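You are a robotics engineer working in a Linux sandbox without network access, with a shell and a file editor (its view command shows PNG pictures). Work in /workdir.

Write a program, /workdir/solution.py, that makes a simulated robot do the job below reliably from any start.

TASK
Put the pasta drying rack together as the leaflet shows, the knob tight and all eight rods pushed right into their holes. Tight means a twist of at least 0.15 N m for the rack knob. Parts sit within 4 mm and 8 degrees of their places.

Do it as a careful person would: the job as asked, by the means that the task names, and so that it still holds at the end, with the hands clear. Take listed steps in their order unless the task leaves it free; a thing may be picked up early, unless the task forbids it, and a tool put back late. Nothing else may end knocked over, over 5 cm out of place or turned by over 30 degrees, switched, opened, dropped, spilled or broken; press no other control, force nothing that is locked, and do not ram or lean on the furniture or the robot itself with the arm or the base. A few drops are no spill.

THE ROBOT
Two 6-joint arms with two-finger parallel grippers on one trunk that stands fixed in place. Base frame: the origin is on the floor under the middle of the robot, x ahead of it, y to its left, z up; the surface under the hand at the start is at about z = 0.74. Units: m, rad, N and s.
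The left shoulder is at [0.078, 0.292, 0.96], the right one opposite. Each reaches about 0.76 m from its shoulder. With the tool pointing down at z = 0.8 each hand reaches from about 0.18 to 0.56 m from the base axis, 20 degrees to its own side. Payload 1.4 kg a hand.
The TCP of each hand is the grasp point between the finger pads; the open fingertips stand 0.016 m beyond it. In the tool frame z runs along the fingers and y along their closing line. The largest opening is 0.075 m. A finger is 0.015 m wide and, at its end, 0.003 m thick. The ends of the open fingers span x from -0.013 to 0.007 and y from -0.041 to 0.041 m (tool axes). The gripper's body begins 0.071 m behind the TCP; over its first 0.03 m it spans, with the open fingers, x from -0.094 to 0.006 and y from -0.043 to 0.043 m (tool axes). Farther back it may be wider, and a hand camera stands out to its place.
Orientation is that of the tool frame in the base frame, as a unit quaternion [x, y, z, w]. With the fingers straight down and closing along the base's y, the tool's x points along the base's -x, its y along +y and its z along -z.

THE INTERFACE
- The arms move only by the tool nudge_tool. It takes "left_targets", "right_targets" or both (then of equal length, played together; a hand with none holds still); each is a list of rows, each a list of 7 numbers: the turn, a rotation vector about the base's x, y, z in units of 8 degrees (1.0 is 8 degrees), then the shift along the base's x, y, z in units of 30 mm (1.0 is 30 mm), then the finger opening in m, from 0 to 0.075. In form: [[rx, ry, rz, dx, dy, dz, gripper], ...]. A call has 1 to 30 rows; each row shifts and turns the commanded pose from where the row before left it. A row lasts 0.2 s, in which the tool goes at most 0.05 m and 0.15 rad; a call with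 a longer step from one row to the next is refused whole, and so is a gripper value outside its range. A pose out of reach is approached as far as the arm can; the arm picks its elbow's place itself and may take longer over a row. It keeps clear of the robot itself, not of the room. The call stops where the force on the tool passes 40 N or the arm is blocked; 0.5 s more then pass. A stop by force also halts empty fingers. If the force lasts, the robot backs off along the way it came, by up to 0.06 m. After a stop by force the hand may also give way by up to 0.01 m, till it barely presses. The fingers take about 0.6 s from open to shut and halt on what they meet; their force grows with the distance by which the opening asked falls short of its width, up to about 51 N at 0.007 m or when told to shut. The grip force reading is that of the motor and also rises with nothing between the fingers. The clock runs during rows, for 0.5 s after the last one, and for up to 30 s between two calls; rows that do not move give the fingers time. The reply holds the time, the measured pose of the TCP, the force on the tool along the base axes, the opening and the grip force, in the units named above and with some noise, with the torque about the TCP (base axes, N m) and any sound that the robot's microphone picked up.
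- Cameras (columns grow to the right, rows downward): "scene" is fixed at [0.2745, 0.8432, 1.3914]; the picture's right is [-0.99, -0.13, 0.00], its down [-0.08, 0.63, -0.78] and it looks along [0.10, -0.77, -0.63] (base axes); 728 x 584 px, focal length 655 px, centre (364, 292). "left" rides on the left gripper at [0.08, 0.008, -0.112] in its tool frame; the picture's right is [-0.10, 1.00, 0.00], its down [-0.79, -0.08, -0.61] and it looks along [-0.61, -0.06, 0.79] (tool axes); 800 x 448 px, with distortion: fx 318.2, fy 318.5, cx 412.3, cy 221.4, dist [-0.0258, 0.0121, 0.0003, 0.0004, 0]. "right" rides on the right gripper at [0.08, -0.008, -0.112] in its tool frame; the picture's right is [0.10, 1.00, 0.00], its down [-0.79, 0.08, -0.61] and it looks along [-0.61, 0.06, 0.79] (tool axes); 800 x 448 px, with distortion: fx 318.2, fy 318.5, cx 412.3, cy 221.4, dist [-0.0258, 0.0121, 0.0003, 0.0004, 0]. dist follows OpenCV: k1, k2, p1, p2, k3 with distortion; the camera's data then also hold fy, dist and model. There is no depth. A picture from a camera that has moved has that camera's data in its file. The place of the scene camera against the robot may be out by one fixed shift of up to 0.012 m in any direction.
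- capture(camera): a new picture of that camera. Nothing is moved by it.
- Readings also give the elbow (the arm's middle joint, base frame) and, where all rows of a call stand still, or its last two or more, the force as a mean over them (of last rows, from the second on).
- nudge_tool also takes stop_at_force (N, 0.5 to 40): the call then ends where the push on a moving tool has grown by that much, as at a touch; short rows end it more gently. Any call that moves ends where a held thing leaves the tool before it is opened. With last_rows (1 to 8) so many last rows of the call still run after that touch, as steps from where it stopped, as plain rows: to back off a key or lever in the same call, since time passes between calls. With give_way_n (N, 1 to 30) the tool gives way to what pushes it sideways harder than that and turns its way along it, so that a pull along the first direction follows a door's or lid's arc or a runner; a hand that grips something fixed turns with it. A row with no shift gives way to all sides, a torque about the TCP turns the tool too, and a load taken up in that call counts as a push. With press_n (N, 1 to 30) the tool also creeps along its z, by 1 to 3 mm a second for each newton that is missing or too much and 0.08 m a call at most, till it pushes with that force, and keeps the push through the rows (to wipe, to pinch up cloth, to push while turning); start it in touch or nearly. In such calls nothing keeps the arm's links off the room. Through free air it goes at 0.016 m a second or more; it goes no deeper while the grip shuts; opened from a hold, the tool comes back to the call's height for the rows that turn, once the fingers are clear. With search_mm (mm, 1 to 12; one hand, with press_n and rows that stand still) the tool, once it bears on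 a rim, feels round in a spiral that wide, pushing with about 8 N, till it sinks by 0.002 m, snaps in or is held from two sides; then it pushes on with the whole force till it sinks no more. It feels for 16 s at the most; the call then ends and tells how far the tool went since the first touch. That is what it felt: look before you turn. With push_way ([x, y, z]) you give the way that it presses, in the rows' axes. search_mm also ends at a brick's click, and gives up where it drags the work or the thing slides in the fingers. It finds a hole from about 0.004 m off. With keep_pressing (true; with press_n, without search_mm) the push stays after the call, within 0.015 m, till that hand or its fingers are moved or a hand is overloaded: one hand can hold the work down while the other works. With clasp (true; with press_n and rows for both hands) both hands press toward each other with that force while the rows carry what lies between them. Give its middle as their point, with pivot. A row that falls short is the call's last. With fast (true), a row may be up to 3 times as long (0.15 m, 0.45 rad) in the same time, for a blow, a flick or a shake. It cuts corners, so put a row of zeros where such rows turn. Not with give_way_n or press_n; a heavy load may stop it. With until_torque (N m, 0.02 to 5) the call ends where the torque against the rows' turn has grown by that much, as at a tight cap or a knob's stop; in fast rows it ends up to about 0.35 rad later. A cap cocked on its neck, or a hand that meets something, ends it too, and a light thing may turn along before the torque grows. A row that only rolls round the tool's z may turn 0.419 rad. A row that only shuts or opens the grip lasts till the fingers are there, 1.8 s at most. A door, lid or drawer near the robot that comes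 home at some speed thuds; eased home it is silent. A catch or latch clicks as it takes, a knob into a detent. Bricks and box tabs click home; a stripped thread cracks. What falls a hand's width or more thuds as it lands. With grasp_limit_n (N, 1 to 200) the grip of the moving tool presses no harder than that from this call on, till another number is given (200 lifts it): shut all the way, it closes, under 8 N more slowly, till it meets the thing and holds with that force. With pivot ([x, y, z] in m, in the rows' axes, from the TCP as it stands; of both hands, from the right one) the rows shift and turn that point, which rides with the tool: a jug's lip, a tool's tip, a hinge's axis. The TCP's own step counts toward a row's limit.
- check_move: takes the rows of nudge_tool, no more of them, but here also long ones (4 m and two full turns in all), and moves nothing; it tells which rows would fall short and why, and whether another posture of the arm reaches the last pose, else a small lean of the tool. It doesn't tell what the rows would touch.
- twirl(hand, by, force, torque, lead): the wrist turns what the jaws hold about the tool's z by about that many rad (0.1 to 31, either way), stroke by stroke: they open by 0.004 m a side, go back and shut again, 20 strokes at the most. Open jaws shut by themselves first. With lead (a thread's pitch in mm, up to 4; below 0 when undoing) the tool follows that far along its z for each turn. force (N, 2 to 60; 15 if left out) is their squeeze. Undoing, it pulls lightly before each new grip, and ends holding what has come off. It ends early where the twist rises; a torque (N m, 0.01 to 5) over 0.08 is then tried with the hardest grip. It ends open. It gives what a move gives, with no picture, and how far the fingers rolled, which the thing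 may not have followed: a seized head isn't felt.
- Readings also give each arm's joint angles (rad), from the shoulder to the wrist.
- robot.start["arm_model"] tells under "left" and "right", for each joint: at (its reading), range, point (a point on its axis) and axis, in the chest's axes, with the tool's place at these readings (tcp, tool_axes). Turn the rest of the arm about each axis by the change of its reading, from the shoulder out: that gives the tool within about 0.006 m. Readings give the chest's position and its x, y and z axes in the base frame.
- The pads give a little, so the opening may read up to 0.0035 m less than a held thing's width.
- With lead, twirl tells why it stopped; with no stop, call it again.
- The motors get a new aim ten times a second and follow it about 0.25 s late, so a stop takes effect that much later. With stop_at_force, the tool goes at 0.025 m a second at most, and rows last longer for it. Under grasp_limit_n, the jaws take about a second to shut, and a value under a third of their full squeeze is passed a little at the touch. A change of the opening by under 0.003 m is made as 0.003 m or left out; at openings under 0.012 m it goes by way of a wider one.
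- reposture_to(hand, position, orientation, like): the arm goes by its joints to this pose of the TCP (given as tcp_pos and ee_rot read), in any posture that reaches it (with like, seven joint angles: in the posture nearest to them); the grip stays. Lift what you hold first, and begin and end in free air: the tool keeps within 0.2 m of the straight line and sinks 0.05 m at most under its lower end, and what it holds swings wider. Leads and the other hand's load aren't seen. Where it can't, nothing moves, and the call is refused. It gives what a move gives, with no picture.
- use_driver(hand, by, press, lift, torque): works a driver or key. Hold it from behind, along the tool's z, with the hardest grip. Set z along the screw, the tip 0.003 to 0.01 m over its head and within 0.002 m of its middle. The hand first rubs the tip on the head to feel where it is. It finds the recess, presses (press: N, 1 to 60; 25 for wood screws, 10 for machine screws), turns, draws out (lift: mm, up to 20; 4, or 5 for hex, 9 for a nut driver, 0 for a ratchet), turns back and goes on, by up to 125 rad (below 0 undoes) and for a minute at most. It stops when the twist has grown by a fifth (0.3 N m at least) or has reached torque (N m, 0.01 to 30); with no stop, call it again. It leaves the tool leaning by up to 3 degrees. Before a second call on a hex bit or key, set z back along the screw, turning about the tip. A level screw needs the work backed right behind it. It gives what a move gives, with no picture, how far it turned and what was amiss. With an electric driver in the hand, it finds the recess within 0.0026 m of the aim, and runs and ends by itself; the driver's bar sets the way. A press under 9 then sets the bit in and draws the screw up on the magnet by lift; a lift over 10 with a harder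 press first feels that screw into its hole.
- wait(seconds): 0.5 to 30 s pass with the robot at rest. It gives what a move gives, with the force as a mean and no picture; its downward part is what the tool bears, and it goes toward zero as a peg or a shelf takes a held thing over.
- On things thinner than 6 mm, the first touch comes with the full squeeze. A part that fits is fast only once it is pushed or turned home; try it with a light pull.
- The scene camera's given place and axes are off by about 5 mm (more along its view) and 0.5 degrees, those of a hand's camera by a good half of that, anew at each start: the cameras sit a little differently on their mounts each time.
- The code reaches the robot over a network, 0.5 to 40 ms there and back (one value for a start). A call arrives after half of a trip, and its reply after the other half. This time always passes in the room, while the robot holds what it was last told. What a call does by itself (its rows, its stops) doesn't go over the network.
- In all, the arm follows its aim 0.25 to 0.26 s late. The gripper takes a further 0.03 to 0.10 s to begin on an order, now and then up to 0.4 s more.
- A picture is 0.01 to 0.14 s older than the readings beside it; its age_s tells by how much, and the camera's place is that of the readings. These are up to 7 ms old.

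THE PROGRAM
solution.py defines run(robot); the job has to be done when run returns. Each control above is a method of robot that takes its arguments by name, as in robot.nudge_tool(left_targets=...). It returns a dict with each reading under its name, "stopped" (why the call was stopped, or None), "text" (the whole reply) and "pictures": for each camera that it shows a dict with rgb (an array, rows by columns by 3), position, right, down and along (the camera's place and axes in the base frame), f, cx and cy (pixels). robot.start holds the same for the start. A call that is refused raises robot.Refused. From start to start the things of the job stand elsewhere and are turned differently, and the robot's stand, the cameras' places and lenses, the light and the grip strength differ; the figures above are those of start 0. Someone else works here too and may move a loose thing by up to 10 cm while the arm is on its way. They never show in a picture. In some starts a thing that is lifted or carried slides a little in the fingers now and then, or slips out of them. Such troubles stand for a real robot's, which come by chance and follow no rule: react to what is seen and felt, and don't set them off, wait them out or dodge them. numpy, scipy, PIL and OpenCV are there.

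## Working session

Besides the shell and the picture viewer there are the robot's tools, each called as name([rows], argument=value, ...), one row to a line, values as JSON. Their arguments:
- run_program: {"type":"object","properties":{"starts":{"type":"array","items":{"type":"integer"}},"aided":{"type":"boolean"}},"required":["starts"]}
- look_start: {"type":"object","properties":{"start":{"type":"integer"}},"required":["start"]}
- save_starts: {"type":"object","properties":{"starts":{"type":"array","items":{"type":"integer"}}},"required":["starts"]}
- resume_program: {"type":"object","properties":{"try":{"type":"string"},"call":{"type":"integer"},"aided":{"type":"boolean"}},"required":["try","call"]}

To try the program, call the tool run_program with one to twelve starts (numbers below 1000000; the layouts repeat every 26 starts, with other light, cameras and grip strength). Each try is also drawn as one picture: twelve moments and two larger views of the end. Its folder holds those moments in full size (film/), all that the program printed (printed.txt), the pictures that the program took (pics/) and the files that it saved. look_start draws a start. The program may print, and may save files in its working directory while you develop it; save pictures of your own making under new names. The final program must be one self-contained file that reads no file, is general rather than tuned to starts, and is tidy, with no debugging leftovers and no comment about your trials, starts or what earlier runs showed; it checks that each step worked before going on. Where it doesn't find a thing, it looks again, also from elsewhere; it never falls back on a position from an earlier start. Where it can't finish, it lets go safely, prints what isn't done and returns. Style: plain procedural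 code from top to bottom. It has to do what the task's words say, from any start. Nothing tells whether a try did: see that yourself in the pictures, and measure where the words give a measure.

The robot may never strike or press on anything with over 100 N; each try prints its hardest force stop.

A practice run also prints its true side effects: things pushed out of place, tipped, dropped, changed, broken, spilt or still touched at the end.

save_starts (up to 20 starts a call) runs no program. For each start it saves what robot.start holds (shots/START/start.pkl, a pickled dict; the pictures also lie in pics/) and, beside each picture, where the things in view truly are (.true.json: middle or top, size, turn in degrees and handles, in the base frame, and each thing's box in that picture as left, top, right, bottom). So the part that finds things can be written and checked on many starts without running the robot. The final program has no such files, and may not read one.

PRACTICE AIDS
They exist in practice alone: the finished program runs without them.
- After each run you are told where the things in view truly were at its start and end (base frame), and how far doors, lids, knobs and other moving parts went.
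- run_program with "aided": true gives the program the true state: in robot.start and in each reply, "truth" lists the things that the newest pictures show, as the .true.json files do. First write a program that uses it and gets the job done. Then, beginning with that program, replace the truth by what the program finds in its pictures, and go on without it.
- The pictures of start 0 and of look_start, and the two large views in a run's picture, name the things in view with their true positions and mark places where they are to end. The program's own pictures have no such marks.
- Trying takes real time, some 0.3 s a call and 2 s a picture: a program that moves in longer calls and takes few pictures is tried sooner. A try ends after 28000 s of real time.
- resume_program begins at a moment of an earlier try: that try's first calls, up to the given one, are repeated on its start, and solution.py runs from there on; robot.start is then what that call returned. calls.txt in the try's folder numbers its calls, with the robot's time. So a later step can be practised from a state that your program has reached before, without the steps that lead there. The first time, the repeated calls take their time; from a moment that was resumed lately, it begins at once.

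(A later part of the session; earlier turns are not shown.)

```bash
cd /workdir/runs/034_start7; tail -1 log.txt | cut -c1-80; tail -1 ../034_start15/log.txt | cut -c1-80; ls -la --time-style=full-iso log.txt ../034_start15/log.txt solution.py ../034_start15/solution.py; grep -v "  enter" log.txt | sed -n '1,70p' | cut -c1-260
```

```text
[2377 5150s|5380] END
[2372 3249s|3362] END
-rw-r--r-- 1 agent agent 180264 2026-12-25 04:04:23.092081220 +0000 ../034_start15/log.txt
-rw-r--r-- 1 agent agent 120124 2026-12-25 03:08:20.437317116 +0000 ../034_start15/solution.py
-rw-r--r-- 1 agent agent 178664 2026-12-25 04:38:01.551990573 +0000 log.txt
-rw-r--r-- 1 agent agent 120124 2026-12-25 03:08:20.298139853 +0000 solution.py
[0 0s|0] SURVEY
[0 0s|8]   see scene LO 0.96/7.7 RE 0.92/6.2 SP 0.96/6.7 GR 0.97/4.2 KN 0.96/4.8 r1 0.85/4.0 r2 0.88/4.1 r3 0.88/4.5 r4 0.83/4.6 | 
[2 9s|13]   see left LO 0.97/16.9 SP 0.83/12.9 KN 0.97/17.9 r1 0.85/16.9 r2 0.91/16.0 r3 0.90/15.0 r4 0.90/14.2 | 
[2 9s|19]   see left UP 0.97/0.6 PO 0.95/0.6 r5 0.90/1.0 r6 0.86/1.0 r7 0.86/0.9 r8 0.84/0.9 | 
[4 16s|24]   see right LO 0.94/6.6 UP 0.94/4.8 PO 0.94/7.1 RE 0.93/10.9 SP 0.96/6.8 GR 0.93/17.4 KN 0.96/13.8 r1 0.86/14.7 r2 0.87/14.0 r3 0.87/13.3 r4 0.87/12.8 r5 0.90/9.2 r6 0.85/10.1 r7 0.84/10.8 | 
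[5 16s|26]   see scene LO 0.71/1.4 UP 0.94/2.4 PO 0.97/3.1 RE 0.92/0.7 SP 0.93/1.7 GR 0.97/0.4 KN 0.96/0.3 r1 0.88/0.3 r2 0.87/0.5 r3 0.88/0.6 r4 0.84/0.8 r5 0.92/3.5 r6 0.86/3.6 r7 0.84/3.7 | 
[7 20s|30]   see left LO 0.92/4.5 UP 0.99/4.3 PO 0.97/4.2 RE 0.97/4.8 SP 0.93/4.5 GR 0.88/5.0 KN 0.97/4.7 r5 0.75/3.7 | 
[9 23s|33]   see right LO 0.92/4.5 UP 0.98/4.5 PO 0.94/4.6 RE 0.98/4.4 SP 0.98/4.3 GR 0.95/4.7 KN 0.97/4.3 r1 0.84/4.2 r2 0.89/4.0 r3 0.88/4.0 r4 0.87/4.1 r7 0.88/4.6 r8 0.95/4.7 | 
[10 23s|35]   see scene LO 0.87/0.3 UP 0.95/0.2 PO 0.93/0.2 RE 0.89/0.3 SP 0.94/0.3 GR 0.97/0.4 KN 0.96/0.3 r1 0.87/0.3 r2 0.88/0.3 r3 0.89/0.3 r4 0.83/0.3 | 
[10 23s|37]   choose_site [410.  10. 754.] [ 0.  0. 45.](np.float64(0.23700000000000007), np.float64(-0.3655570747474565), np.float64(0.46140276801282626))
    left trim [-11.43   5.24  -4.03] off [  5.55  -4.28  -7.69 -10.65  14.73  39.58]
    right trim [-2.75  5.94 -3.59] off [ 7.46 -5.8  -2.94 21.91 29.58 21.82]
[10 23s|37] STEP
[11 23s|40]   see scene LO 0.87/0.2 UP 0.95/0.2 PO 0.93/0.2 RE 0.89/0.2 SP 0.94/0.3 GR 0.97/0.3 KN 0.96/0.3 r1 0.87/0.3 r2 0.88/0.3 r3 0.87/0.3 r4 0.83/0.3 | 
[11 23s|41] MAKE_WAY GR
[11 23s|41] DRAW_IN GR right [-17.6  23.2  24.8] [  9.3 135.3 -52.1] [-0.09 -0.05 -0.  ] False
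[14 33s|47]   see right GR 0.97/2.6 KN 0.86/2.2 RE 0.92/2.1 LO 0.97/2.0 | 
[17 38s|50]   move right miss [2.4 0.3 2.5] F[-3.2, -0.9, 4.2] M0.04 w0.0 | 
[17 38s|50] FORGET GR
[18 43s|53]   move right miss [-11.7   3.8 -19.7] F[3.1, 0.8, -1.4] M0.00 w0.0 | 
[19 44s|54]   move right miss [-5.1 -2.1 -8.1] F[0.9, 0.4, -0.8] M-0.02 w0.0 | 
[21 46s|57]   see right GR 0.96/1.3 | 
[21 46s|57] STEP
[22 46s|59]   see scene LO 0.55/0.1 UP 0.02/0.1 SP 0.94/0.0 GR 0.97/1.3 r1 0.82/0.0 r2 0.87/0.0 r3 0.87/0.0 r4 0.83/0.0 r5 0.01/0.1 r8 0.91/0.2 | 
[22 46s|63] MAKE_WAY GR
[22 46s|63] DRAW_IN GR right [-17.6  23.2  24.8] [  9.1 135.3 -52. ] [-0.09 -0.05 -0.  ] False
[24 54s|68]   see right GR 0.94/0.5 KN 0.86/0.4 RE 0.91/0.4 LO 0.96/0.5 | 
[27 58s|71]   move right miss [ 3.1 -0.5  2.5] F[0.8, -0.1, 5.0] M-0.01 w0.0 | 
[27 58s|71] FORGET GR
[28 63s|74]   move right miss [-11.9   1.7 -20.3] F[3.0, 1.6, -0.9] M-0.03 w0.0 | 
[29 65s|75]   move right miss [-3.1 -2.  -5.8] F[0.2, 0.1, -2.3] M0.01 w0.0 | 
[31 66s|78] STEP
[32 66s|79]   see scene LO 0.55/0.2 UP 0.02/0.2 SP 0.95/0.2 r1 0.82/0.2 r2 0.88/0.2 r3 0.89/0.2 r4 0.83/0.2 r5 0.01/0.2 r8 0.91/0.2 | 
[32 66s|84]   see scene GR 0.96/0.1 | 
[32 66s|85] MAKE_WAY GR
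[32 66s|85] DRAW_IN GR right [-17.7  23.1  24.8] [  8.9 135.3 -51.9] [-0.09 -0.05 -0.  ] False
[34 75s|90]   see right GR 0.97/0.2 KN 0.87/0.1 RE 0.90/0.1 LO 0.96/0.2 | 
[37 79s|92]   move right miss [4.  2.4 2.9] F[1.1, -0.4, 3.1] M0.05 w0.0 | 
[37 79s|92] FORGET GR
[38 84s|95]   move right miss [-13.    3.7 -20.4] F[3.0, 0.2, -0.7] M-0.01 w0.0 | 
[39 86s|96]   move right miss [-3.6 -1.3 -5.1] F[0.4, 1.0, -2.2] M-0.01 w0.0 | 
[41 87s|99] STEP
[42 87s|100]   see scene LO 0.55/0.2 UP 0.01/0.2 SP 0.95/0.2 r1 0.81/0.2 r2 0.86/0.2 r3 0.89/0.2 r4 0.84/0.2 r5 0.00/0.2 r8 0.91/0.2 | 
[42 87s|106]   see scene GR 0.95/0.2 | 
[42 87s|106] MAKE_WAY GR
[42 87s|107] DRAW_IN GR right [-17.8  23.1  24.8] [  8.8 135.3 -51.9] [-0.09 -0.05 -0.  ] False
[44 96s|111]   see right GR 0.98/0.5 KN 0.86/0.4 RE 0.92/0.4 LO 0.97/0.4 | 
[48 101s|114]   move right miss [ 2.5 -0.1  2.1] F[-3.3, -0.3, 6.5] M-0.02 w0.0 | 
[48 101s|114] FORGET GR
[49 106s|117]   move right miss [-12.2   3.7 -20.5] F[2.4, 0.5, -0.6] M-0.01 w0.0 | 
[50 107s|117]   move right miss [-4.5 -1.1 -4.6] F[2.7, 0.5, -1.9] M0.00 w0.0 | 
[52 109s|121]   see right GR 0.95/2.6 | 
[52 109s|121] STEP
[53 109s|122]   see scene LO 0.62/0.1 UP 0.02/0.1 SP 0.95/0.1 GR 0.95/0.9 r1 0.83/0.1 r2 0.87/0.1 r3 0.90/0.1 r4 0.83/0.1 r8 0.91/0.1 | 
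[53 109s|123] MAKE_WAY GR
[53 109s|124] DRAW_IN GR right [-17.8  23.   24.8] [  8.6 135.2 -51.8] [-0.09 -0.05 -0.  ] False
[55 114s|127]   see right GR 0.97/0.5 KN 0.87/0.2 RE 0.92/0.2 LO 0.96/0.2 | 
[58 118s|131]   move right miss [1.7 1.2 2.4] F[-4.2, -0.5, 5.3] M-0.02 w0.0 | 
[58 118s|131] FORGET GR
[59 123s|134]   move right miss [-12.4   3.6 -20.4] F[3.1, 0.7, -0.6] M-0.05 w0.0 | 
[60 124s|135]   move right miss [-6.6 -1.2 -8.5] F[1.3, 0.0, -2.1] M0.01 w0.0 | 
[62 126s|138]   see right GR 0.96/1.4 | 
[62 126s|138] STEP
[63 126s|140]   see scene LO 0.58/0.1 UP 0.01/0.1 SP 0.93/0.1 GR 0.96/0.3 r1 0.82/0.1 r2 0.87/0.1 r3 0.89/0.1 r4 0.83/0.1 r5 0.00/0.1 r8 0.91/0.1 | 
[63 126s|143] MAKE_WAY GR
[63 126s|144] DRAW_IN GR right [-18.   22.9  24.8] [  8.2 135.2 -51.7] [-0.09 -0.05 -0.  ] False
[65 134s|147]   see right GR 0.96/0.3 KN 0.87/0.2 RE 0.93/0.2 LO 0.93/0.4 | 
[69 139s|150]   move right miss [1.5 0.6 2.4] F[-0.9, -0.8, 4.4] M0.01 w0.0 | 
[69 139s|150] FORGET GR
[70 144s|152]   move right miss [-14.    2.8 -20.4] F[3.0, 1.0, -2.7] M-0.04 w0.0 | 
```

```bash
cd /workdir/runs/034_start15; grep -n "choose_site" log.txt | head -1; awk '/choose_site/{f=1} f' log.txt | sed -n '1,85p' | cut -c1-230
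```

```text
25:[10 23s|38]   choose_site [420.  -0. 754.] [ 0.  0. 45.](np.float64(0.29400000000000015), np.float64(-0.32594458644189045), np.float64(0.5223963020289015))
[10 23s|38]   choose_site [420.  -0. 754.] [ 0.  0. 45.](np.float64(0.29400000000000015), np.float64(-0.32594458644189045), np.float64(0.5223963020289015))
    left trim [16.45 -4.65 -2.84] off [  4.73   1.35   3.78  73.55   2.46 -19.21]
    right trim [ 3.94 -1.03 -4.46] off [  0.25  -4.35   1.32  20.52  -0.54 -17.43]
[10 23s|38] STEP
[11 23s|40]   see scene LO 0.94/0.1 UP 0.96/0.1 PO 0.97/0.1 RE 0.53/0.1 SP 0.97/0.1 GR 0.95/0.1 KN 0.96/0.0 r1 0.91/0.1 r2 0.90/0.1 r3 0.92/0.2 r4 0.93/0.2 r5 0.90/0.1 r6 0.90/0.1 r7 0.90/0.1 r8 0.91/0.2 | 
[11 23s|40] MOVE_ASIDE UP
[11 23s|40] PICK UP 
[12 30s|42] TAKE_HOLD left UP [-42.    0.    6.6] [  0. 159.   0.]
[14 32s|45]   see left UP 0.97/1.9 LO 0.91/1.5 GR 0.92/1.6 KN 0.98/1.4 | 
[17 36s|48]   grip left 39.4
[19 38s|50]   see left UP 0.97/0.4 LO 0.89/1.4 KN 0.96/1.9 r8 0.81/1.6 | 
[19 38s|50] SET_DOWN UP [425.7 190.9 754. ] [  0.    0.  156.5]
[21 41s|54]   see left UP 0.95/0.4 PO 0.80/2.3 r2 0.82/2.7 r1 0.77/2.7 | 
[23 44s|57]   move left miss [-0.6 -0.3  0.2] F[-0.2, -0.4, 1.7] M-0.02 w39.4 | 
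[24 45s|58]   grip left 59.5
[25 46s|58]   enter UP [425.7 190.9 754. ] [  0.    0.  -23.5]
[26 46s|59]   see left UP 0.94/1.7 r3 0.76/1.1 PO 0.77/0.9 r2 0.77/0.9 | 
[26 46s|59] STEP
[27 46s|61]   see scene LO 0.95/0.1 UP 0.96/0.2 PO 0.96/0.1 RE 0.97/0.1 SP 0.97/0.1 GR 0.94/0.1 KN 0.96/0.1 r1 0.94/0.0 r2 0.90/0.0 r3 0.89/0.0 r4 0.93/0.0 r5 0.86/0.2 r6 0.90/0.1 r7 0.33/0.1 | 
[27 46s|64] MOVE_ASIDE GR
[27 46s|64] PICK GR 
[28 52s|67] TAKE_HOLD right GR [0.  0.  6.7] [  0. 132.   0.]
[30 56s|72]   see right GR 0.87/4.2 r5 0.51/4.8 RE 0.91/4.4 UP 0.95/2.3 | 
[34 61s|76]   grip right 58.5
[36 62s|79]   see right GR 0.84/1.9 RE 0.82/1.3 UP 0.95/1.0 LO 0.77/0.9 | 
[36 62s|79] SET_DOWN GR [597.5 -74.9 752. ] [0.  0.  9.2]
[38 64s|84]   see right GR 0.79/0.3 RE 0.75/1.7 KN 0.93/1.6 LO 0.90/1.7 | 
[40 67s|87]   move right miss [ 1.6 -0.2  2.2] F[-1.9, -0.4, 0.4] M-0.02 w58.5 | 
[41 68s|87]   grip right 75.1
[42 69s|88]   enter GR [597.5 -74.9 752. ] [0.  0.  9.2]
[43 69s|89]   see right GR 0.90/1.9 RE 0.87/0.7 KN 0.93/0.7 LO 0.86/0.7 | 
[43 69s|89] STEP
[44 69s|90]   see scene LO 0.94/0.2 UP 0.85/0.2 PO 0.98/0.2 RE 0.76/0.2 SP 0.96/0.2 GR 0.85/0.2 KN 0.96/0.2 r1 0.92/0.1 r2 0.91/0.1 r3 0.92/0.2 r4 0.92/0.1 | 
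[44 69s|90] MAKE_WAY LO
[44 69s|91] DRAW_IN LO right [-67.7  10.1  26. ] [ 55.6 111.8 -30.7] [-0.02 -0.04 -0.  ] False
[46 73s|94]   see right LO 0.86/2.1 GR 0.64/1.6 UP 0.96/1.9 KN 0.83/1.9 | 
[51 78s|98]   move right miss [1.  1.  2.6] F[-1.1, 1.3, 4.5] M-0.01 w0.0 | 
[51 78s|98] FORGET LO
[52 81s|99]   move right miss [-13.5  -5.8 -23.5] F[0.7, 0.3, -0.8] M-0.04 w0.0 | 
[53 82s|100]   move right miss [-1.4 -1.4 -6. ] F[-1.4, 0.2, -2.6] M-0.02 w0.0 | 
[55 84s|103]   enter LO [601.1 126.8 754. ] [ 0.  0. 91.]
[55 84s|103]   see right LO 0.84/1.4 | 
[55 84s|103] STEP
[56 84s|105]   see scene LO 0.95/0.8 UP 0.88/0.2 PO 0.97/0.1 RE 0.94/0.1 SP 0.96/0.1 GR 0.85/0.1 KN 0.96/0.1 r1 0.92/0.1 r2 0.90/0.1 r3 0.92/0.1 r4 0.92/0.1 | 
[56 84s|105] MAKE_WAY LO
[56 84s|106] DRAW_IN LO right [-67.7  10.1  25.9] [ 55.6 111.7 -30.8] [-0.02 -0.04 -0.  ] False
[58 87s|107]   see right LO 0.86/0.9 GR 0.83/0.8 UP 0.96/0.5 KN 0.83/0.9 | 
[61 92s|110]   move right miss [3.6 3.3 3.6] F[1.4, 1.3, 2.5] M0.00 w0.0 | 
[61 92s|110] FORGET LO
[62 94s|112]   move right miss [-10.5  -6.1 -19.1] F[2.5, 1.2, -1.1] M-0.05 w0.0 | 
[63 96s|113]   move right miss [-2.8 -2.2 -6.1] F[2.0, 2.3, -1.9] M-0.02 w0.0 | 
[65 97s|115]   enter LO [601.3 127.9 754. ] [ 0.   0.  90.9]
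[65 97s|115]   see right LO 0.82/1.3 | 
[65 97s|115] STEP
[66 97s|117]   see scene LO 0.95/0.4 UP 0.88/0.1 PO 0.97/0.1 RE 0.93/0.1 SP 0.96/0.1 GR 0.86/0.1 KN 0.96/0.1 r1 0.93/0.1 r2 0.88/0.1 r3 0.89/0.1 r4 0.91/0.1 | 
[66 97s|117] MAKE_WAY LO
[66 97s|118] DRAW_IN LO right [-67.7  10.1  25.9] [ 55.5 111.8 -30.7] [-0.02 -0.04 -0.  ] False
[68 100s|120]   see right LO 0.86/0.5 GR 0.89/0.4 UP 0.97/0.2 KN 0.81/0.4 | 
[73 107s|124]   move right miss [2.3 4.4 3.3] F[-3.8, -1.8, 4.3] M-0.08 w0.0 | 
[73 107s|124] FORGET LO
[74 109s|127]   move right miss [ -5.2  -7.4 -14.3] F[1.5, 1.5, -0.8] M-0.04 w0.0 | 
[75 110s|128]   move right miss [ 0.7 -1.8 -1.9] F[0.0, -1.1, -0.9] M-0.02 w0.0 | 
[77 112s|131]   enter LO [601.8 127.8 754. ] [ 0.  0. 91.]
[77 112s|131]   see right LO 0.86/1.0 | 
[77 112s|131] STEP
[78 112s|132]   see scene LO 0.95/0.4 UP 0.88/0.1 PO 0.97/0.1 RE 0.95/0.1 SP 0.96/0.1 GR 0.94/0.1 KN 0.96/0.1 r1 0.92/0.1 r2 0.91/0.1 r3 0.91/0.1 r4 0.92/0.1 | 
[78 112s|132] MAKE_WAY LO
[78 112s|133] DRAW_IN LO right [-67.7  10.1  25.9] [ 55.5 111.8 -30.7] [-0.02 -0.04 -0.  ] False
[80 116s|136]   see right LO 0.89/0.3 GR 0.89/0.3 UP 0.95/0.2 KN 0.82/0.4 | 
[84 121s|139]   move right miss [1.5 2.1 3.2] F[0.4, 1.0, 3.0] M0.00 w0.0 | 
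[84 121s|139] FORGET LO
[85 123s|140]   move right miss [ -7.2  -8.3 -15.9] F[1.5, 0.9, -0.8] M-0.09 w0.0 | 
[86 124s|141]   move right miss [-2.2 -2.6 -6.2] F[1.1, 0.4, -2.0] M-0.01 w0.0 | 
[88 126s|144]   enter LO [601.1 127.8 754. ] [ 0.  0. 91.]
[88 126s|144]   see right LO 0.84/1.2 | 
[88 126s|144] STEP
[89 126s|145]   see scene LO 0.95/0.5 UP 0.89/0.1 PO 0.98/0.1 RE 0.94/0.1 SP 0.97/0.1 GR 0.95/0.1 KN 0.96/0.1 r1 0.91/0.1 r2 0.90/0.1 r3 0.92/0.1 r4 0.92/0.1 | 
[89 126s|145] MAKE_WAY LO
[89 126s|146] DRAW_IN LO right [-67.7  10.1  25.9] [ 55.4 111.8 -30.7] [-0.02 -0.04 -0.  ] False
[91 130s|148]   see right LO 0.86/0.3 GR 0.89/0.3 UP 0.95/0.2 KN 0.84/0.3 | 
[96 136s|151]   move right miss [1.8 2.7 3.2] F[-3.1, -1.9, 3.6] M0.00 w0.0 | 
[96 136s|151] FORGET LO
[97 138s|153]   move right miss [ -4.8  -5.8 -12.8] F[1.3, 0.5, -0.2] M-0.05 w0.0 | 
[98 139s|153]   move right miss [-2.4 -2.5 -5.7] F[-0.1, 0.5, -1.7] M-0.05 w0.0 | 
[100 141s|156]   enter LO [601.2 128.  754. ] [ 0.   0.  90.9]
```

```bash
cd /workdir; wc -l src/*; cat build.sh; ls runs | tail -5
```

```text
   434 src/belief.py
   145 src/dev.py
   179 src/finding.py
   425 src/handling.py
    12 src/head.py
   162 src/kin.py
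   126 src/looking.py
   323 src/motion.py
   159 src/shapes.py
   526 src/task.py
   139 src/vision.py
  2630 total
#!/bin/bash
# build.sh            final program
# build.sh dev [ck]   with logging, optionally resuming from a checkpoint
cd /workdir/src; cat head.py kin.py shapes.py vision.py belief.py finding.py motion.py looking.py handling.py task.py > ../solution.py
if [ "$1" = dev ]; then cat dev.py >> ../solution.py; echo "RESUME = '${2:+/workdir/runs/$2}'" >> ../solution.py; [ -n "$3" ] && cat $3.py >> ../solution.py; fi
python3 -m py_compile ../solution.py && wc -l ../solution.py
031_start0
032_start0
033_start0
034_start15
034_start7
```

```bash
cd /workdir; cat src/head.py src/kin.py src/motion.py
```

```text
"""Puts the pasta drying rack together as its leaflet shows."""

from functools import lru_cache
from itertools import product

import cv2
import numpy as np
from scipy.linalg import block_diag, eigh
from scipy.spatial import ConvexHull
from scipy.spatial.distance import cdist
from scipy.spatial.transform import Rotation

# ---------------------------------------------------------------- geometry

UP = np.array([0.0, 0.0, 1.0])
SIDE = {"left": 1.0, "right": -1.0}
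OTHER = {"left": "right", "right": "left"}


def unit(v):
    v = np.asarray(v, float)
    return v / max(np.linalg.norm(v), 1e-12)


def cross(a, b):
    return a[..., [1, 2, 0]] * b[..., [2, 0, 1]] - a[..., [2, 0, 1]] * b[..., [1, 2, 0]]


def turn(vec):
    return cv2.Rodrigues(np.asarray(vec, float))[0]


def turn_vector(R):
    return Rotation.from_matrix(R[:3, :3]).as_rotvec()


def about(axis, angle):
    """A turn about the x, y or z axis. Like the poses and the arms' kinematics, it also takes whole arrays."""
    R = np.zeros(np.shape(angle) + (3, 3))
    i, j = (axis + 1) % 3, (axis + 2) % 3
    R[..., axis, axis] = 1
    R[..., i, i] = R[..., j, j] = np.cos(angle)
    R[..., j, i] = np.sin(angle)
    R[..., i, j] = -R[..., j, i]
    return R


def rx(angle):
    return about(0, angle)


def ry(angle):
    return about(1, angle)


def rz(angle):
    return about(2, angle)


def pose(p=(0, 0, 0), R=np.eye(3)):
    T = np.zeros(max(np.shape(p)[:-1], R.shape[:-2], key=len) + (4, 4))
    T[..., :3, :3], T[..., :3, 3], T[..., 3, 3] = R, p, 1
    return T


def inv(T):
    return pose(-T[:3, :3].T @ T[:3, 3], T[:3, :3].T)


def apply(T, points):
    return np.asarray(points, float) @ T[:3, :3].T + T[:3, 3]


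def shifted(T, d):
    return pose(T[..., :3, 3] + d, T[..., :3, :3])


def backed(T, distance):
    return shifted(T, -distance * T[..., :3, 2])


def swung(T, centre, angle):
    """A pose turned about the upright line through a centre."""
    return pose(centre, rz(angle)) @ pose(-centre) @ T


def displaced(T, step):
    """A pose shifted and turned about its own origin, along the base's axes."""
    return pose(T[:3, 3] + step[:3], turn(step[3:]) @ T[:3, :3])


def step_between(A, B):
    return np.concatenate([B[:3, 3] - A[:3, 3], turn_vector(B[:3, :3] @ A[:3, :3].T)])


def wrap(a, period=2 * np.pi):
    return (a + period / 2) % period - period / 2


def tool_axes(heading, lean, roll=0.0):
    """Fingers leaning from straight down towards the heading, closing level."""
    return rz(heading) @ ry(-lean) @ np.diag([-1.0, 1.0, -1.0]) @ rz(roll)


# ---------------------------------------------------------------- the arms

LOW = np.array([-2.583, -1.535, 0.035, -1.535, 0.035, -2.059])
HIGH = np.array([3.019, 2.059, 3.054, 1.535, 3.106, 2.059])
UPPER_ARM, FOREARM, WRIST, HAND, HAND_OFFSET = 0.264, np.array([0.245, 0.06]), 0.074, 0.1663, 0.044
STRAIGHT = np.arctan2(FOREARM[1], FOREARM[0])
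FLANGE = np.array([[0.0, 0, 1], [0, 1, 0], [-1, 0, 0]])


def arm_base(hand):
    return np.array([0.06, 0.3 * SIDE[hand], 0.96])


def bearing(hand, point):
    return np.arctan2(point[1] - arm_base(hand)[1], point[0] - arm_base(hand)[0])


def chain(hand, q):
    """Points and axes of the six joints, and the tool's pose."""
    s, q = SIDE[hand], np.asarray(q)
    R = rz(-s * q[..., 0])
    points, axes = [arm_base(hand) + 0 * R[..., 0]], [-s * R[..., 2]]
    points.append(points[0] + 0.02 * R[..., 0])
    axes += [R[..., 1]] * 3
    R = R @ ry(q[..., 1])
    points.append(points[1] + UPPER_ARM * R[..., 2])
    R = R @ ry(q[..., 2] - np.pi / 2)
    points.append(points[2] + FOREARM[0] * R[..., 0] + FOREARM[1] * R[..., 2])
    R = R @ ry(q[..., 3])
    points.append(points[3] + WRIST * R[..., 0])
    axes.append(s * R[..., 2])
    R = R @ rz(s * (q[..., 4] - np.pi / 2))
    points.append(points[4])
    axes.append(-s * R[..., 0])
    R = R @ rx(-s * q[..., 5]) @ FLANGE
    return np.stack(points, -2), np.stack(axes, -2), pose(points[4] + HAND * R[..., 2] + HAND_OFFSET * R[..., 0], R)


def forward(hand, q):
    return chain(hand, q)[2]


def jacobian(hand, q, point=(0, 0, 0)):
    """How a point that rides with the tool, and the tool's turn, follow the joints."""
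    points, axes, T = chain(hand, q)
    return np.vstack([cross(axes, apply(T, point) - points).T, axes.T])


def limit_room(q):
    return np.minimum(q - LOW, HIGH - q).min(-1)


def solve_arm(hand, T):
    """Joint angles for a tool pose and the room (rad) left to the nearest limit; below 0: out of reach."""
    s = SIDE[hand]
    w = T[..., :3, 3] - HAND * T[..., :3, 2] - HAND_OFFSET * T[..., :3, 0] - arm_base(hand)
    swing = np.arctan2(w[..., 1], w[..., 0])
    M = rz(-swing) @ T[..., :3, :3] @ FLANGE.T
    pitch = np.arctan2(-M[..., 2, 0], M[..., 0, 0])
    yaw = np.arcsin(np.clip(M[..., 1, 0], -1, 1))
    roll = np.arctan2(-M[..., 1, 2], M[..., 1, 1])
    r = np.hypot(w[..., 0], w[..., 1]) - 0.02 - WRIST * np.cos(pitch)
    z = w[..., 2] + WRIST * np.sin(pitch)
    fore = np.linalg.norm(FOREARM)
    c = (r * r + z * z - UPPER_ARM ** 2 - fore ** 2) / (2 * UPPER_ARM * fore)
    bend = np.arccos(np.clip(c, -1, 1))
    shoulder = np.arctan2(r, z) - np.arctan2(fore * np.sin(bend), UPPER_ARM + fore * np.cos(bend))
    elbow = bend + STRAIGHT
    q = np.stack([-s * swing, shoulder, elbow, wrap(pitch - shoulder - elbow + np.pi / 2), np.pi / 2 + s * yaw, -s * roll], -1)
    return q, np.minimum(limit_room(q), 3 * (1 - c))


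# ---------------------------------------------------------------- moving soft, rubbing joints

FRICTION = np.array([4.0, 11.0, 7.5, 5.5, 6.0, 4.7]) * 1e-3
JOINT_STEP = np.array([0.12, 0.14, 0.16, 0.14, 0.15, 0.2])
LEVER = np.array([0.55, 0.6, 0.45, 0.3, 0.2, 0.15])
MASS = {LOWER: 0.14, UPPER: 0.14, POST: 0.08, RED: 0.05, GREEN: 0.05, SPACER: 0.015, KNOB: 0.015}
AIM_LOST = np.diag([0.015] * 3 + [0.05] * 3) ** 2
ARMS_APART = 0.02
OPEN = 0.075


class Setback(Exception):
    """A step did not go as planned."""


def read_joints(reply, hand):
    """The joint readings, sharpened with the more finely given place of the TCP."""
    q = np.delete(np.array(reply[hand + "_joint angles"], float), 2)
    J = jacobian(hand, q)[:3]
    return q + J.T @ np.linalg.solve(J @ J.T + 0.06 * np.eye(3), reply[hand + "_tcp_pos"] - forward(hand, q)[:3, 3])


def begin(robot):
    start = robot.start
    WORLD.update({"robot": robot, "P": np.zeros((SIZE, SIZE)), "table tint": {}, "rests": [], "leaflet": None, "site": None,
                  "rack": [], "tight": False, "pair": {}, "chosen": {}, "holes": {}, "home": set(), "inspected": False,
                  "failures": 0, "chance": np.random.default_rng(1)})
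    THINGS.clear()
    for hand in SIDE:
        q = read_joints(start, hand)
        ARMS[hand] = {"q": q, "aim": forward(hand, q), "errors": ARM_ERRORS.copy(), "way": np.zeros(6), "load": np.zeros(6), "push": np.zeros(6),
                      "friction": FRICTION.copy(), "droop": np.zeros(6),
                      "lag doubt": np.diag(np.concatenate([0.25 * FRICTION, np.full(6, 0.002), np.full(6, 0.004)]) ** 2),
                      "width": start[hand + "_grip_width"], "opening": OPEN,
                      "mount": inv(forward(hand, q)) @ stated_pose(start["pictures"][hand])}
        WORLD["P"][SLOT[hand], SLOT[hand]] = arm_doubt(hand)
    put("scene", stated_pose(start["pictures"]["scene"]), [0.008] * 3 + [0.008] * 3)


def ask(control, **arguments):
    """Calls one of the robot's controls and takes in the readings of its reply."""
    reply = getattr(WORLD["robot"], control)(**arguments)
    for hand in SIDE:
        note_joints(hand, read_joints(reply, hand))
        ARMS[hand]["width"] = reply[hand + "_grip_width"]
    return reply


def carried(hand):
    return [name for name in THINGS if carrier(name) == hand]


def load_torque(hand, q, push):
    """The torque on the joints from what the hand carries, and from its push on the world: a force and a moment at the TCP."""
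    torque = -jacobian(hand, q).T @ push
    for name in carried(hand):
        if THINGS[name]["parent"] == hand:
            torque -= 9.81 * MASS.get(name, 0.007) * jacobian(hand, q, THINGS[name]["T"][:3, 3])[2]
    return torque


def play(aims, **options):
    """Sends each hand's commanded poses, a row each; returns the last reply."""
    count = max(len(poses) for poses in aims.values())
    rows = {}
    for hand, poses in aims.items():
        poses = [ARMS[hand]["aim"]] + poses + poses[-1:] * (count - len(poses))
        rows[hand] = [np.roll(step_between(A, B), 3) / np.repeat([np.radians(8), 0.03], 3) for A, B in zip(poses, poses[1:])]
    pieces = [int(max(max(np.linalg.norm(r[i][:3]) / 1.07, np.linalg.norm(r[i][3:]) / 1.66) for r in rows.values())) + 1 for i in range(count)]
    rows = {hand: [[*map(float, row / n), ARMS[hand]["opening"]] for row, n in zip(rows[hand], pieces) for _ in range(n)] for hand in rows}
    for first in range(0, sum(pieces), 30):
        reply = ask("nudge_tool", **{hand + "_targets": rows[hand][first:first + 30] for hand in rows}, **options)
        if "out of reach" in reply["text"]:
            reply["stopped"] = reply["stopped"] or "an arm fell short"
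        if reply["stopped"]:
            for hand in aims:
                lose_aim(hand)
            return reply
    for hand in aims:
        ARMS[hand]["aim"] = aims[hand][-1]
    return reply


def lose_aim(hand):
    """After the robot has set the commanded pose by itself, it is taken to lie where the tool is."""
    ARMS[hand]["aim"] = forward(hand, ARMS[hand]["q"])
    ARMS[hand]["lag doubt"][12:, 12:] += AIM_LOST


def joint_lag(hand):
    """How far each joint is commanded beyond where it is."""
    arm = ARMS[hand]
    return np.linalg.solve(jacobian(hand, true_joints(hand)), step_between(forward(hand, arm["q"]), arm["aim"]))


def leading_aims(hand, Q, push):
    """Commanded poses that lead the wanted joint angles by droop, load and friction, while the push changes to a new one.

    Also gives how each joint is last pulled."""
    arm, last = ARMS[hand], true_joints(hand)
    pull = np.clip((joint_lag(hand) - arm["droop"] + load_torque(hand, last, arm["push"]) / STIFFNESS) / arm["friction"], -1, 1)
    aims = []
    for q, reading, wrench in zip(Q, readings_for(hand, Q), np.linspace(arm["push"], push, len(Q) + 1)[1:]):
        pull = np.clip(pull + (q - last) / 0.001, -1, 1)
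        lead = arm["droop"] + arm["friction"] * pull - load_torque(hand, q, wrench) / STIFFNESS
        aims.append(displaced(forward(hand, reading), jacobian(hand, q) @ lead))
        last = q
    return aims, pull


def learn_lag(hand, pull, steps):
    """Refines the joints' friction and droop, and the commanded pose itself, from where a move through free air has ended."""
    arm = ARMS[hand]
    way, P = np.abs(steps).sum(0), arm["lag doubt"]
    keep = np.repeat([1, np.exp(-way.sum()), 1], 6)
    fresh = np.concatenate([0.1 * FRICTION * min(way.sum(), 1), np.sqrt(1 - keep[6:12] ** 2) * [2, 3, 4, 4, 2, 2] * 1e-3, np.full(6, 1e-4)])
    P = P * np.outer(keep, keep) + np.diag(fresh ** 2)
    guess = keep * np.concatenate([arm["friction"], arm["droop"], np.zeros(6)])
    used = (np.abs(pull) == 1) & (way > 0.0015)
    H = np.hstack([np.diag(pull), np.eye(6), np.linalg.inv(jacobian(hand, true_joints(hand)))])[used]
    noise = np.eye(len(H)) * (0.0013 + 0.04 * np.abs(steps[-2:]).max()) ** 2
    miss = (joint_lag(hand) + arm["load"] / STIFFNESS)[used] - H @ guess
    if miss @ np.linalg.solve(H @ P @ H.T + noise, miss) > 60:
        P[12:, 12:] += AIM_LOST
    gain = np.linalg.solve(H @ P @ H.T + noise, H @ P).T
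    guess = guess + gain @ miss
    arm.update({"friction": np.clip(guess[:6], 0.4 * FRICTION, 2.2 * FRICTION), "droop": guess[6:12],
                "aim": displaced(arm["aim"], -guess[12:]), "lag doubt": P - gain @ H @ P})


def follow(paths, free=True, pushes=None, fingers_first=False, **options):
    """Leads each hand along rows of joint angles, at whose end it pushes as given. A stop that was not asked for is a setback."""
    starts = {hand: true_joints(hand) for hand in paths}
    pushes = pushes or dict.fromkeys(paths, np.zeros(6))
    led = {hand: leading_aims(hand, Q, pushes[hand]) for hand, Q in paths.items()}
    reply = play({hand: [ARMS[hand]["aim"]] * fingers_first + aims for hand, (aims, _) in led.items()}, **options)
    for hand, Q in paths.items():
        push = np.zeros(6) if reply["stopped"] else pushes[hand]
        ARMS[hand].update(push=push, load=load_torque(hand, ARMS[hand]["q"], push))
        if free and not reply["stopped"]:
            learn_lag(hand, led[hand][1], np.diff([starts[hand], *Q], axis=0))
    if reply["stopped"] and not options:
        raise Setback("a move was stopped: %s" % reply["stopped"])
    return reply


def timed(hand, Q, pace=1.0):
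    """Rows along a line of joint angles that start and end gently, and over which the joints' errors change slowly."""
    poses = forward(hand, Q)
    steps = np.array([step_between(A, B) for A, B in zip(poses, poses[1:])])
    effort = np.max([np.linalg.norm(steps[:, :3], axis=1) / 0.04, np.linalg.norm(steps[:, 3:], axis=1) / 0.125,
                     np.abs(np.diff(Q, axis=0) / JOINT_STEP).max(1)], 0) / pace
    effort = np.maximum(effort, np.abs(np.diff(Q - readings_for(hand, Q), axis=0)).max(1) / 0.014) + 1e-6
    along = np.concatenate([[0], np.cumsum(effort)])
    count = int(np.ceil(along[-1] + 1.4))
    steps = np.minimum(1, np.minimum(0.45 * np.arange(1, count + 1), 0.28 * np.arange(count, 0, -1)))
    return np.column_stack([np.interp(np.cumsum(steps) / steps.sum() * along[-1], along, column) for column in np.transpose(Q)])


def reached(hand, poses):
    """The joint angles for poses of the tool."""
    Q, room = joints_for(hand, np.asarray(poses))
    if room.min() < 0.012:
        raise Setback("a pose lies out of the %s arm's reach" % hand)
    return Q


def rows_through(hand, poses, pace):
    return timed(hand, np.vstack([true_joints(hand), reached(hand, poses)]), pace)


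def straight_rows(hand, T, pace):
    A = tool_pose(hand)
    step = step_between(A, T)
    count = int(np.linalg.norm(step / np.repeat([0.012, 0.08], 3))) + 1
    return rows_through(hand, [displaced(A, step * (i + 1) / count) for i in range(count)], pace)


def go_straight(hand, T, pace=0.5, free=True):
    return follow({hand: straight_rows(hand, T, pace)}, free)


def fine_step(hand, T, point, weights):
    """The joint step that best brings the tool to T, seeing that every joint that moves lands a little off.

    The point is in the tool frame; the weights turn its miss, and that of the tool's turn, into shares of what is allowed."""
    miss = weights @ step_between(tool_pose(hand) @ pose(point), T @ pose(point))
    J = weights @ jacobian(hand, true_joints(hand), point)
    best = (miss @ miss, np.zeros(6))
    for used in list(product((False, True), repeat=6))[1:]:
        K, step = J[:, list(used)], np.zeros(6)
        step[list(used)] = np.linalg.solve(K.T @ K + 50 * np.eye(K.shape[1]), K.T @ miss)
        cost = np.sum((J @ step - miss) ** 2) + 0.0012 ** 2 * np.sum(K ** 2)
        if cost < best[0] and np.abs(step[list(used)]).min() > 0.002:
            best = (cost, step)
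    return np.linalg.norm(miss), best[1]


def allowing(across, along, angle, way=UP):
    """Weights for a miss across and along a way, and for a miss in the turn."""
    return block_diag((np.eye(3) - np.outer(way, way)) / across + np.outer(way, way) / along, np.eye(3) / angle)


def settle(aims, tries=2):
    """Corrects each hand that is farther from its aim (pose, point, weights) than is allowed."""
    for _ in range(tries):
        steps = {hand: fine_step(hand, *aim) for hand, aim in aims.items()}
        paths = {hand: timed(hand, true_joints(hand) + [0 * step, step], 0.5) if miss > 12 else [true_joints(hand) + step]
                 for hand, (miss, step) in steps.items() if miss > 1 and step.any()}
        if paths:
            follow(paths)


def grip(hand, opening):
    """Opens or shuts the fingers where they are."""
    ARMS[hand]["opening"] = opening
    play({hand: [ARMS[hand]["aim"]]})


# ---------------------------------------------------------------- keeping clear of things

def fixture_boxes():
    """The leaflet and the rods' rests, each a plate with two ridges."""
    boxes = [] if WORLD["leaflet"] is None else [(WORLD["leaflet"], np.array([0.055, 0.23, 0.16]))]
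    for rest in WORLD["rests"]:
        boxes.append((rest @ pose([0, 0, 0.003]), np.array([0.06, 0.09, 0.003])))
        boxes += [(rest @ pose([x, 0, 0.01]), np.array([0.006, 0.088, 0.01])) for x in (-0.046, 0.046)]
    return boxes


def obstacles(skip=()):
    return [box for name in known() if name not in skip for box in part_boxes(name, where(name))] + fixture_boxes()


def balls_of(name, T):
    return np.column_stack([apply(T, SHAPES[name]["balls"][:, :3]), SHAPES[name]["balls"][:, 3]])


def load_balls(hand):
    return np.vstack([NO_BALLS] + [balls_of(name, inv(tool_pose(hand)) @ where(name)) for name in carried(hand)])


def arm_gaps(hand, centres, radii, other):
    """For each set of an arm's balls, the gap to the other arm at its rows of joint angles."""
    others, sizes = arm_balls(OTHER[hand], np.asarray(other), ARMS[OTHER[hand]]["width"])
    apart = (cdist(centres.reshape(-1, 3), others.reshape(-1, 3)) - np.tile(sizes, len(others))).min(1)
    return (apart.reshape(len(centres), -1) - radii).min(1) - ARMS_APART


def gaps(hand, Q, width, boxes, extra=NO_BALLS, other=()):
    """For each set of joint angles, the least gap (up to 0.05 m) between the arm with extra balls and the table, the trunk,
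    the boxes and the other arm at its rows of joint angles. The arm's bulk keeps farther off than the fingers do."""
    Q = np.asarray(Q)
    centres, radii = arm_balls(hand, Q.reshape(-1, 6), width, extra)
    radii = radii + np.where(radii > 0.0185, 0.005, 0)
    front = FINGER_BALLS + len(PALM) + len(extra) + 3
    gap = (np.minimum(box_distance(centres, boxes), centres[..., 2] - TABLE) - radii).min(1)
    gap = np.minimum(gap, (box_distance(centres[:, :front], TRUNK_BOXES) - radii[:front]).min(1))
    if len(other):
        gap = np.minimum(gap, arm_gaps(hand, centres, radii, other))
    return np.minimum(gap, 0.05).reshape(Q.shape[:-1])


def joint_line(vias):
    pieces = [np.linspace(a, b, int(np.abs(b - a) @ LEVER / 0.03) + 2)[1:] for a, b in zip(vias, vias[1:])]
    return np.vstack([vias[0]] + pieces)


def route(hand, goal, margin=0.03):
    """A line of joint angles from where the arm is to the goal that keeps clear of everything."""
    start, chance = true_joints(hand), WORLD["chance"]
    around = max(ARMS[hand]["width"], ARMS[hand]["opening"]), obstacles(carried(hand)), load_balls(hand), [true_joints(OTHER[hand])]
    ends = gaps(hand, [start, goal], *around)
    low, high = np.minimum(LOW + [0.2, 0.2, 1.2, 0.2, 0.2, 0.2], np.minimum(start, goal)), np.maximum(HIGH - 0.2, np.maximum(start, goal))

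    def shortfall(vias):
        Q = joint_line([start] + vias + [goal])
        tools = forward(hand, Q)[:, :3, 3]
        need = np.minimum(*[end - 0.002 + 0.25 * np.linalg.norm(tools - tools[i], axis=1) for i, end in ((0, ends[0]), (-1, ends[1]))])
        lack = np.minimum(need, margin) - gaps(hand, Q, *around)
        return 60 * max(lack.max(), 0) + 0.1 * np.abs(np.diff(Q, axis=0)).max(1).sum(), lack.max(), vias

    def raised(q, up, back):
        T = forward(hand, q)
        T = shifted(T, up * UP - back * unit((T[:3, 3] - arm_base(hand)) * [1, 1, 0]))
        return np.clip(solve_arm(hand, T)[0], low, high)

    best = shortfall([])
    for attempt in range(260):
        if best[1] <= 0 and (not best[2] or attempt >= 10) or best[1] < 0.3 * margin and attempt >= 100:
            break
        if attempt < 10 or attempt % 3 == 0 or not best[2]:
            up, back = chance.uniform(0, 0.04 + 0.03 * min(attempt, 8), 2), chance.uniform(-0.02, 0.03 * min(attempt, 8), 2)
            f = chance.uniform(0, 0.4)
            vias = [raised(start + f * (goal - start), up[0], back[0]), raised(goal + f * (start - goal), up[1], back[1])]
        else:
            vias = [np.clip(q + chance.normal(0, chance.choice([0.06, 0.15, 0.4]), 6) * chance.integers(0, 2, 6), low, high) for q in best[2]]
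        best = min(best, shortfall(vias), key=lambda b: b[0])
    if best[1] > 0.7 * margin:
        raise Setback("the %s arm finds no clear way" % hand)
    return joint_line([start] + best[2] + [goal])


def travel(hand, T):
    follow({hand: timed(hand, route(hand, reached(hand, T)))})


def back_off(hands, distance=0.05):
    """Draws the hands back along their fingers, as far as they can reach."""
    paths = {}
    for hand in hands:
        poses = np.array([backed(tool_pose(hand), d) for d in np.arange(distance, 0, -0.01)[::-1]])
        poses = poses[np.minimum.accumulate(joints_for(hand, poses)[1]) > 0.012]
        paths[hand] = rows_through(hand, poses, 0.5) if len(poses) else [true_joints(hand)]
    follow(paths)


def stand_back(hand):
    T = pose([0.3, 0.42 * SIDE[hand], 1.0], tool_axes(0.2 * SIDE[hand], 0.25))
    if np.linalg.norm(tool_pose(hand)[:3, 3] - T[:3, 3]) > 0.03:
        travel(hand, T)
```

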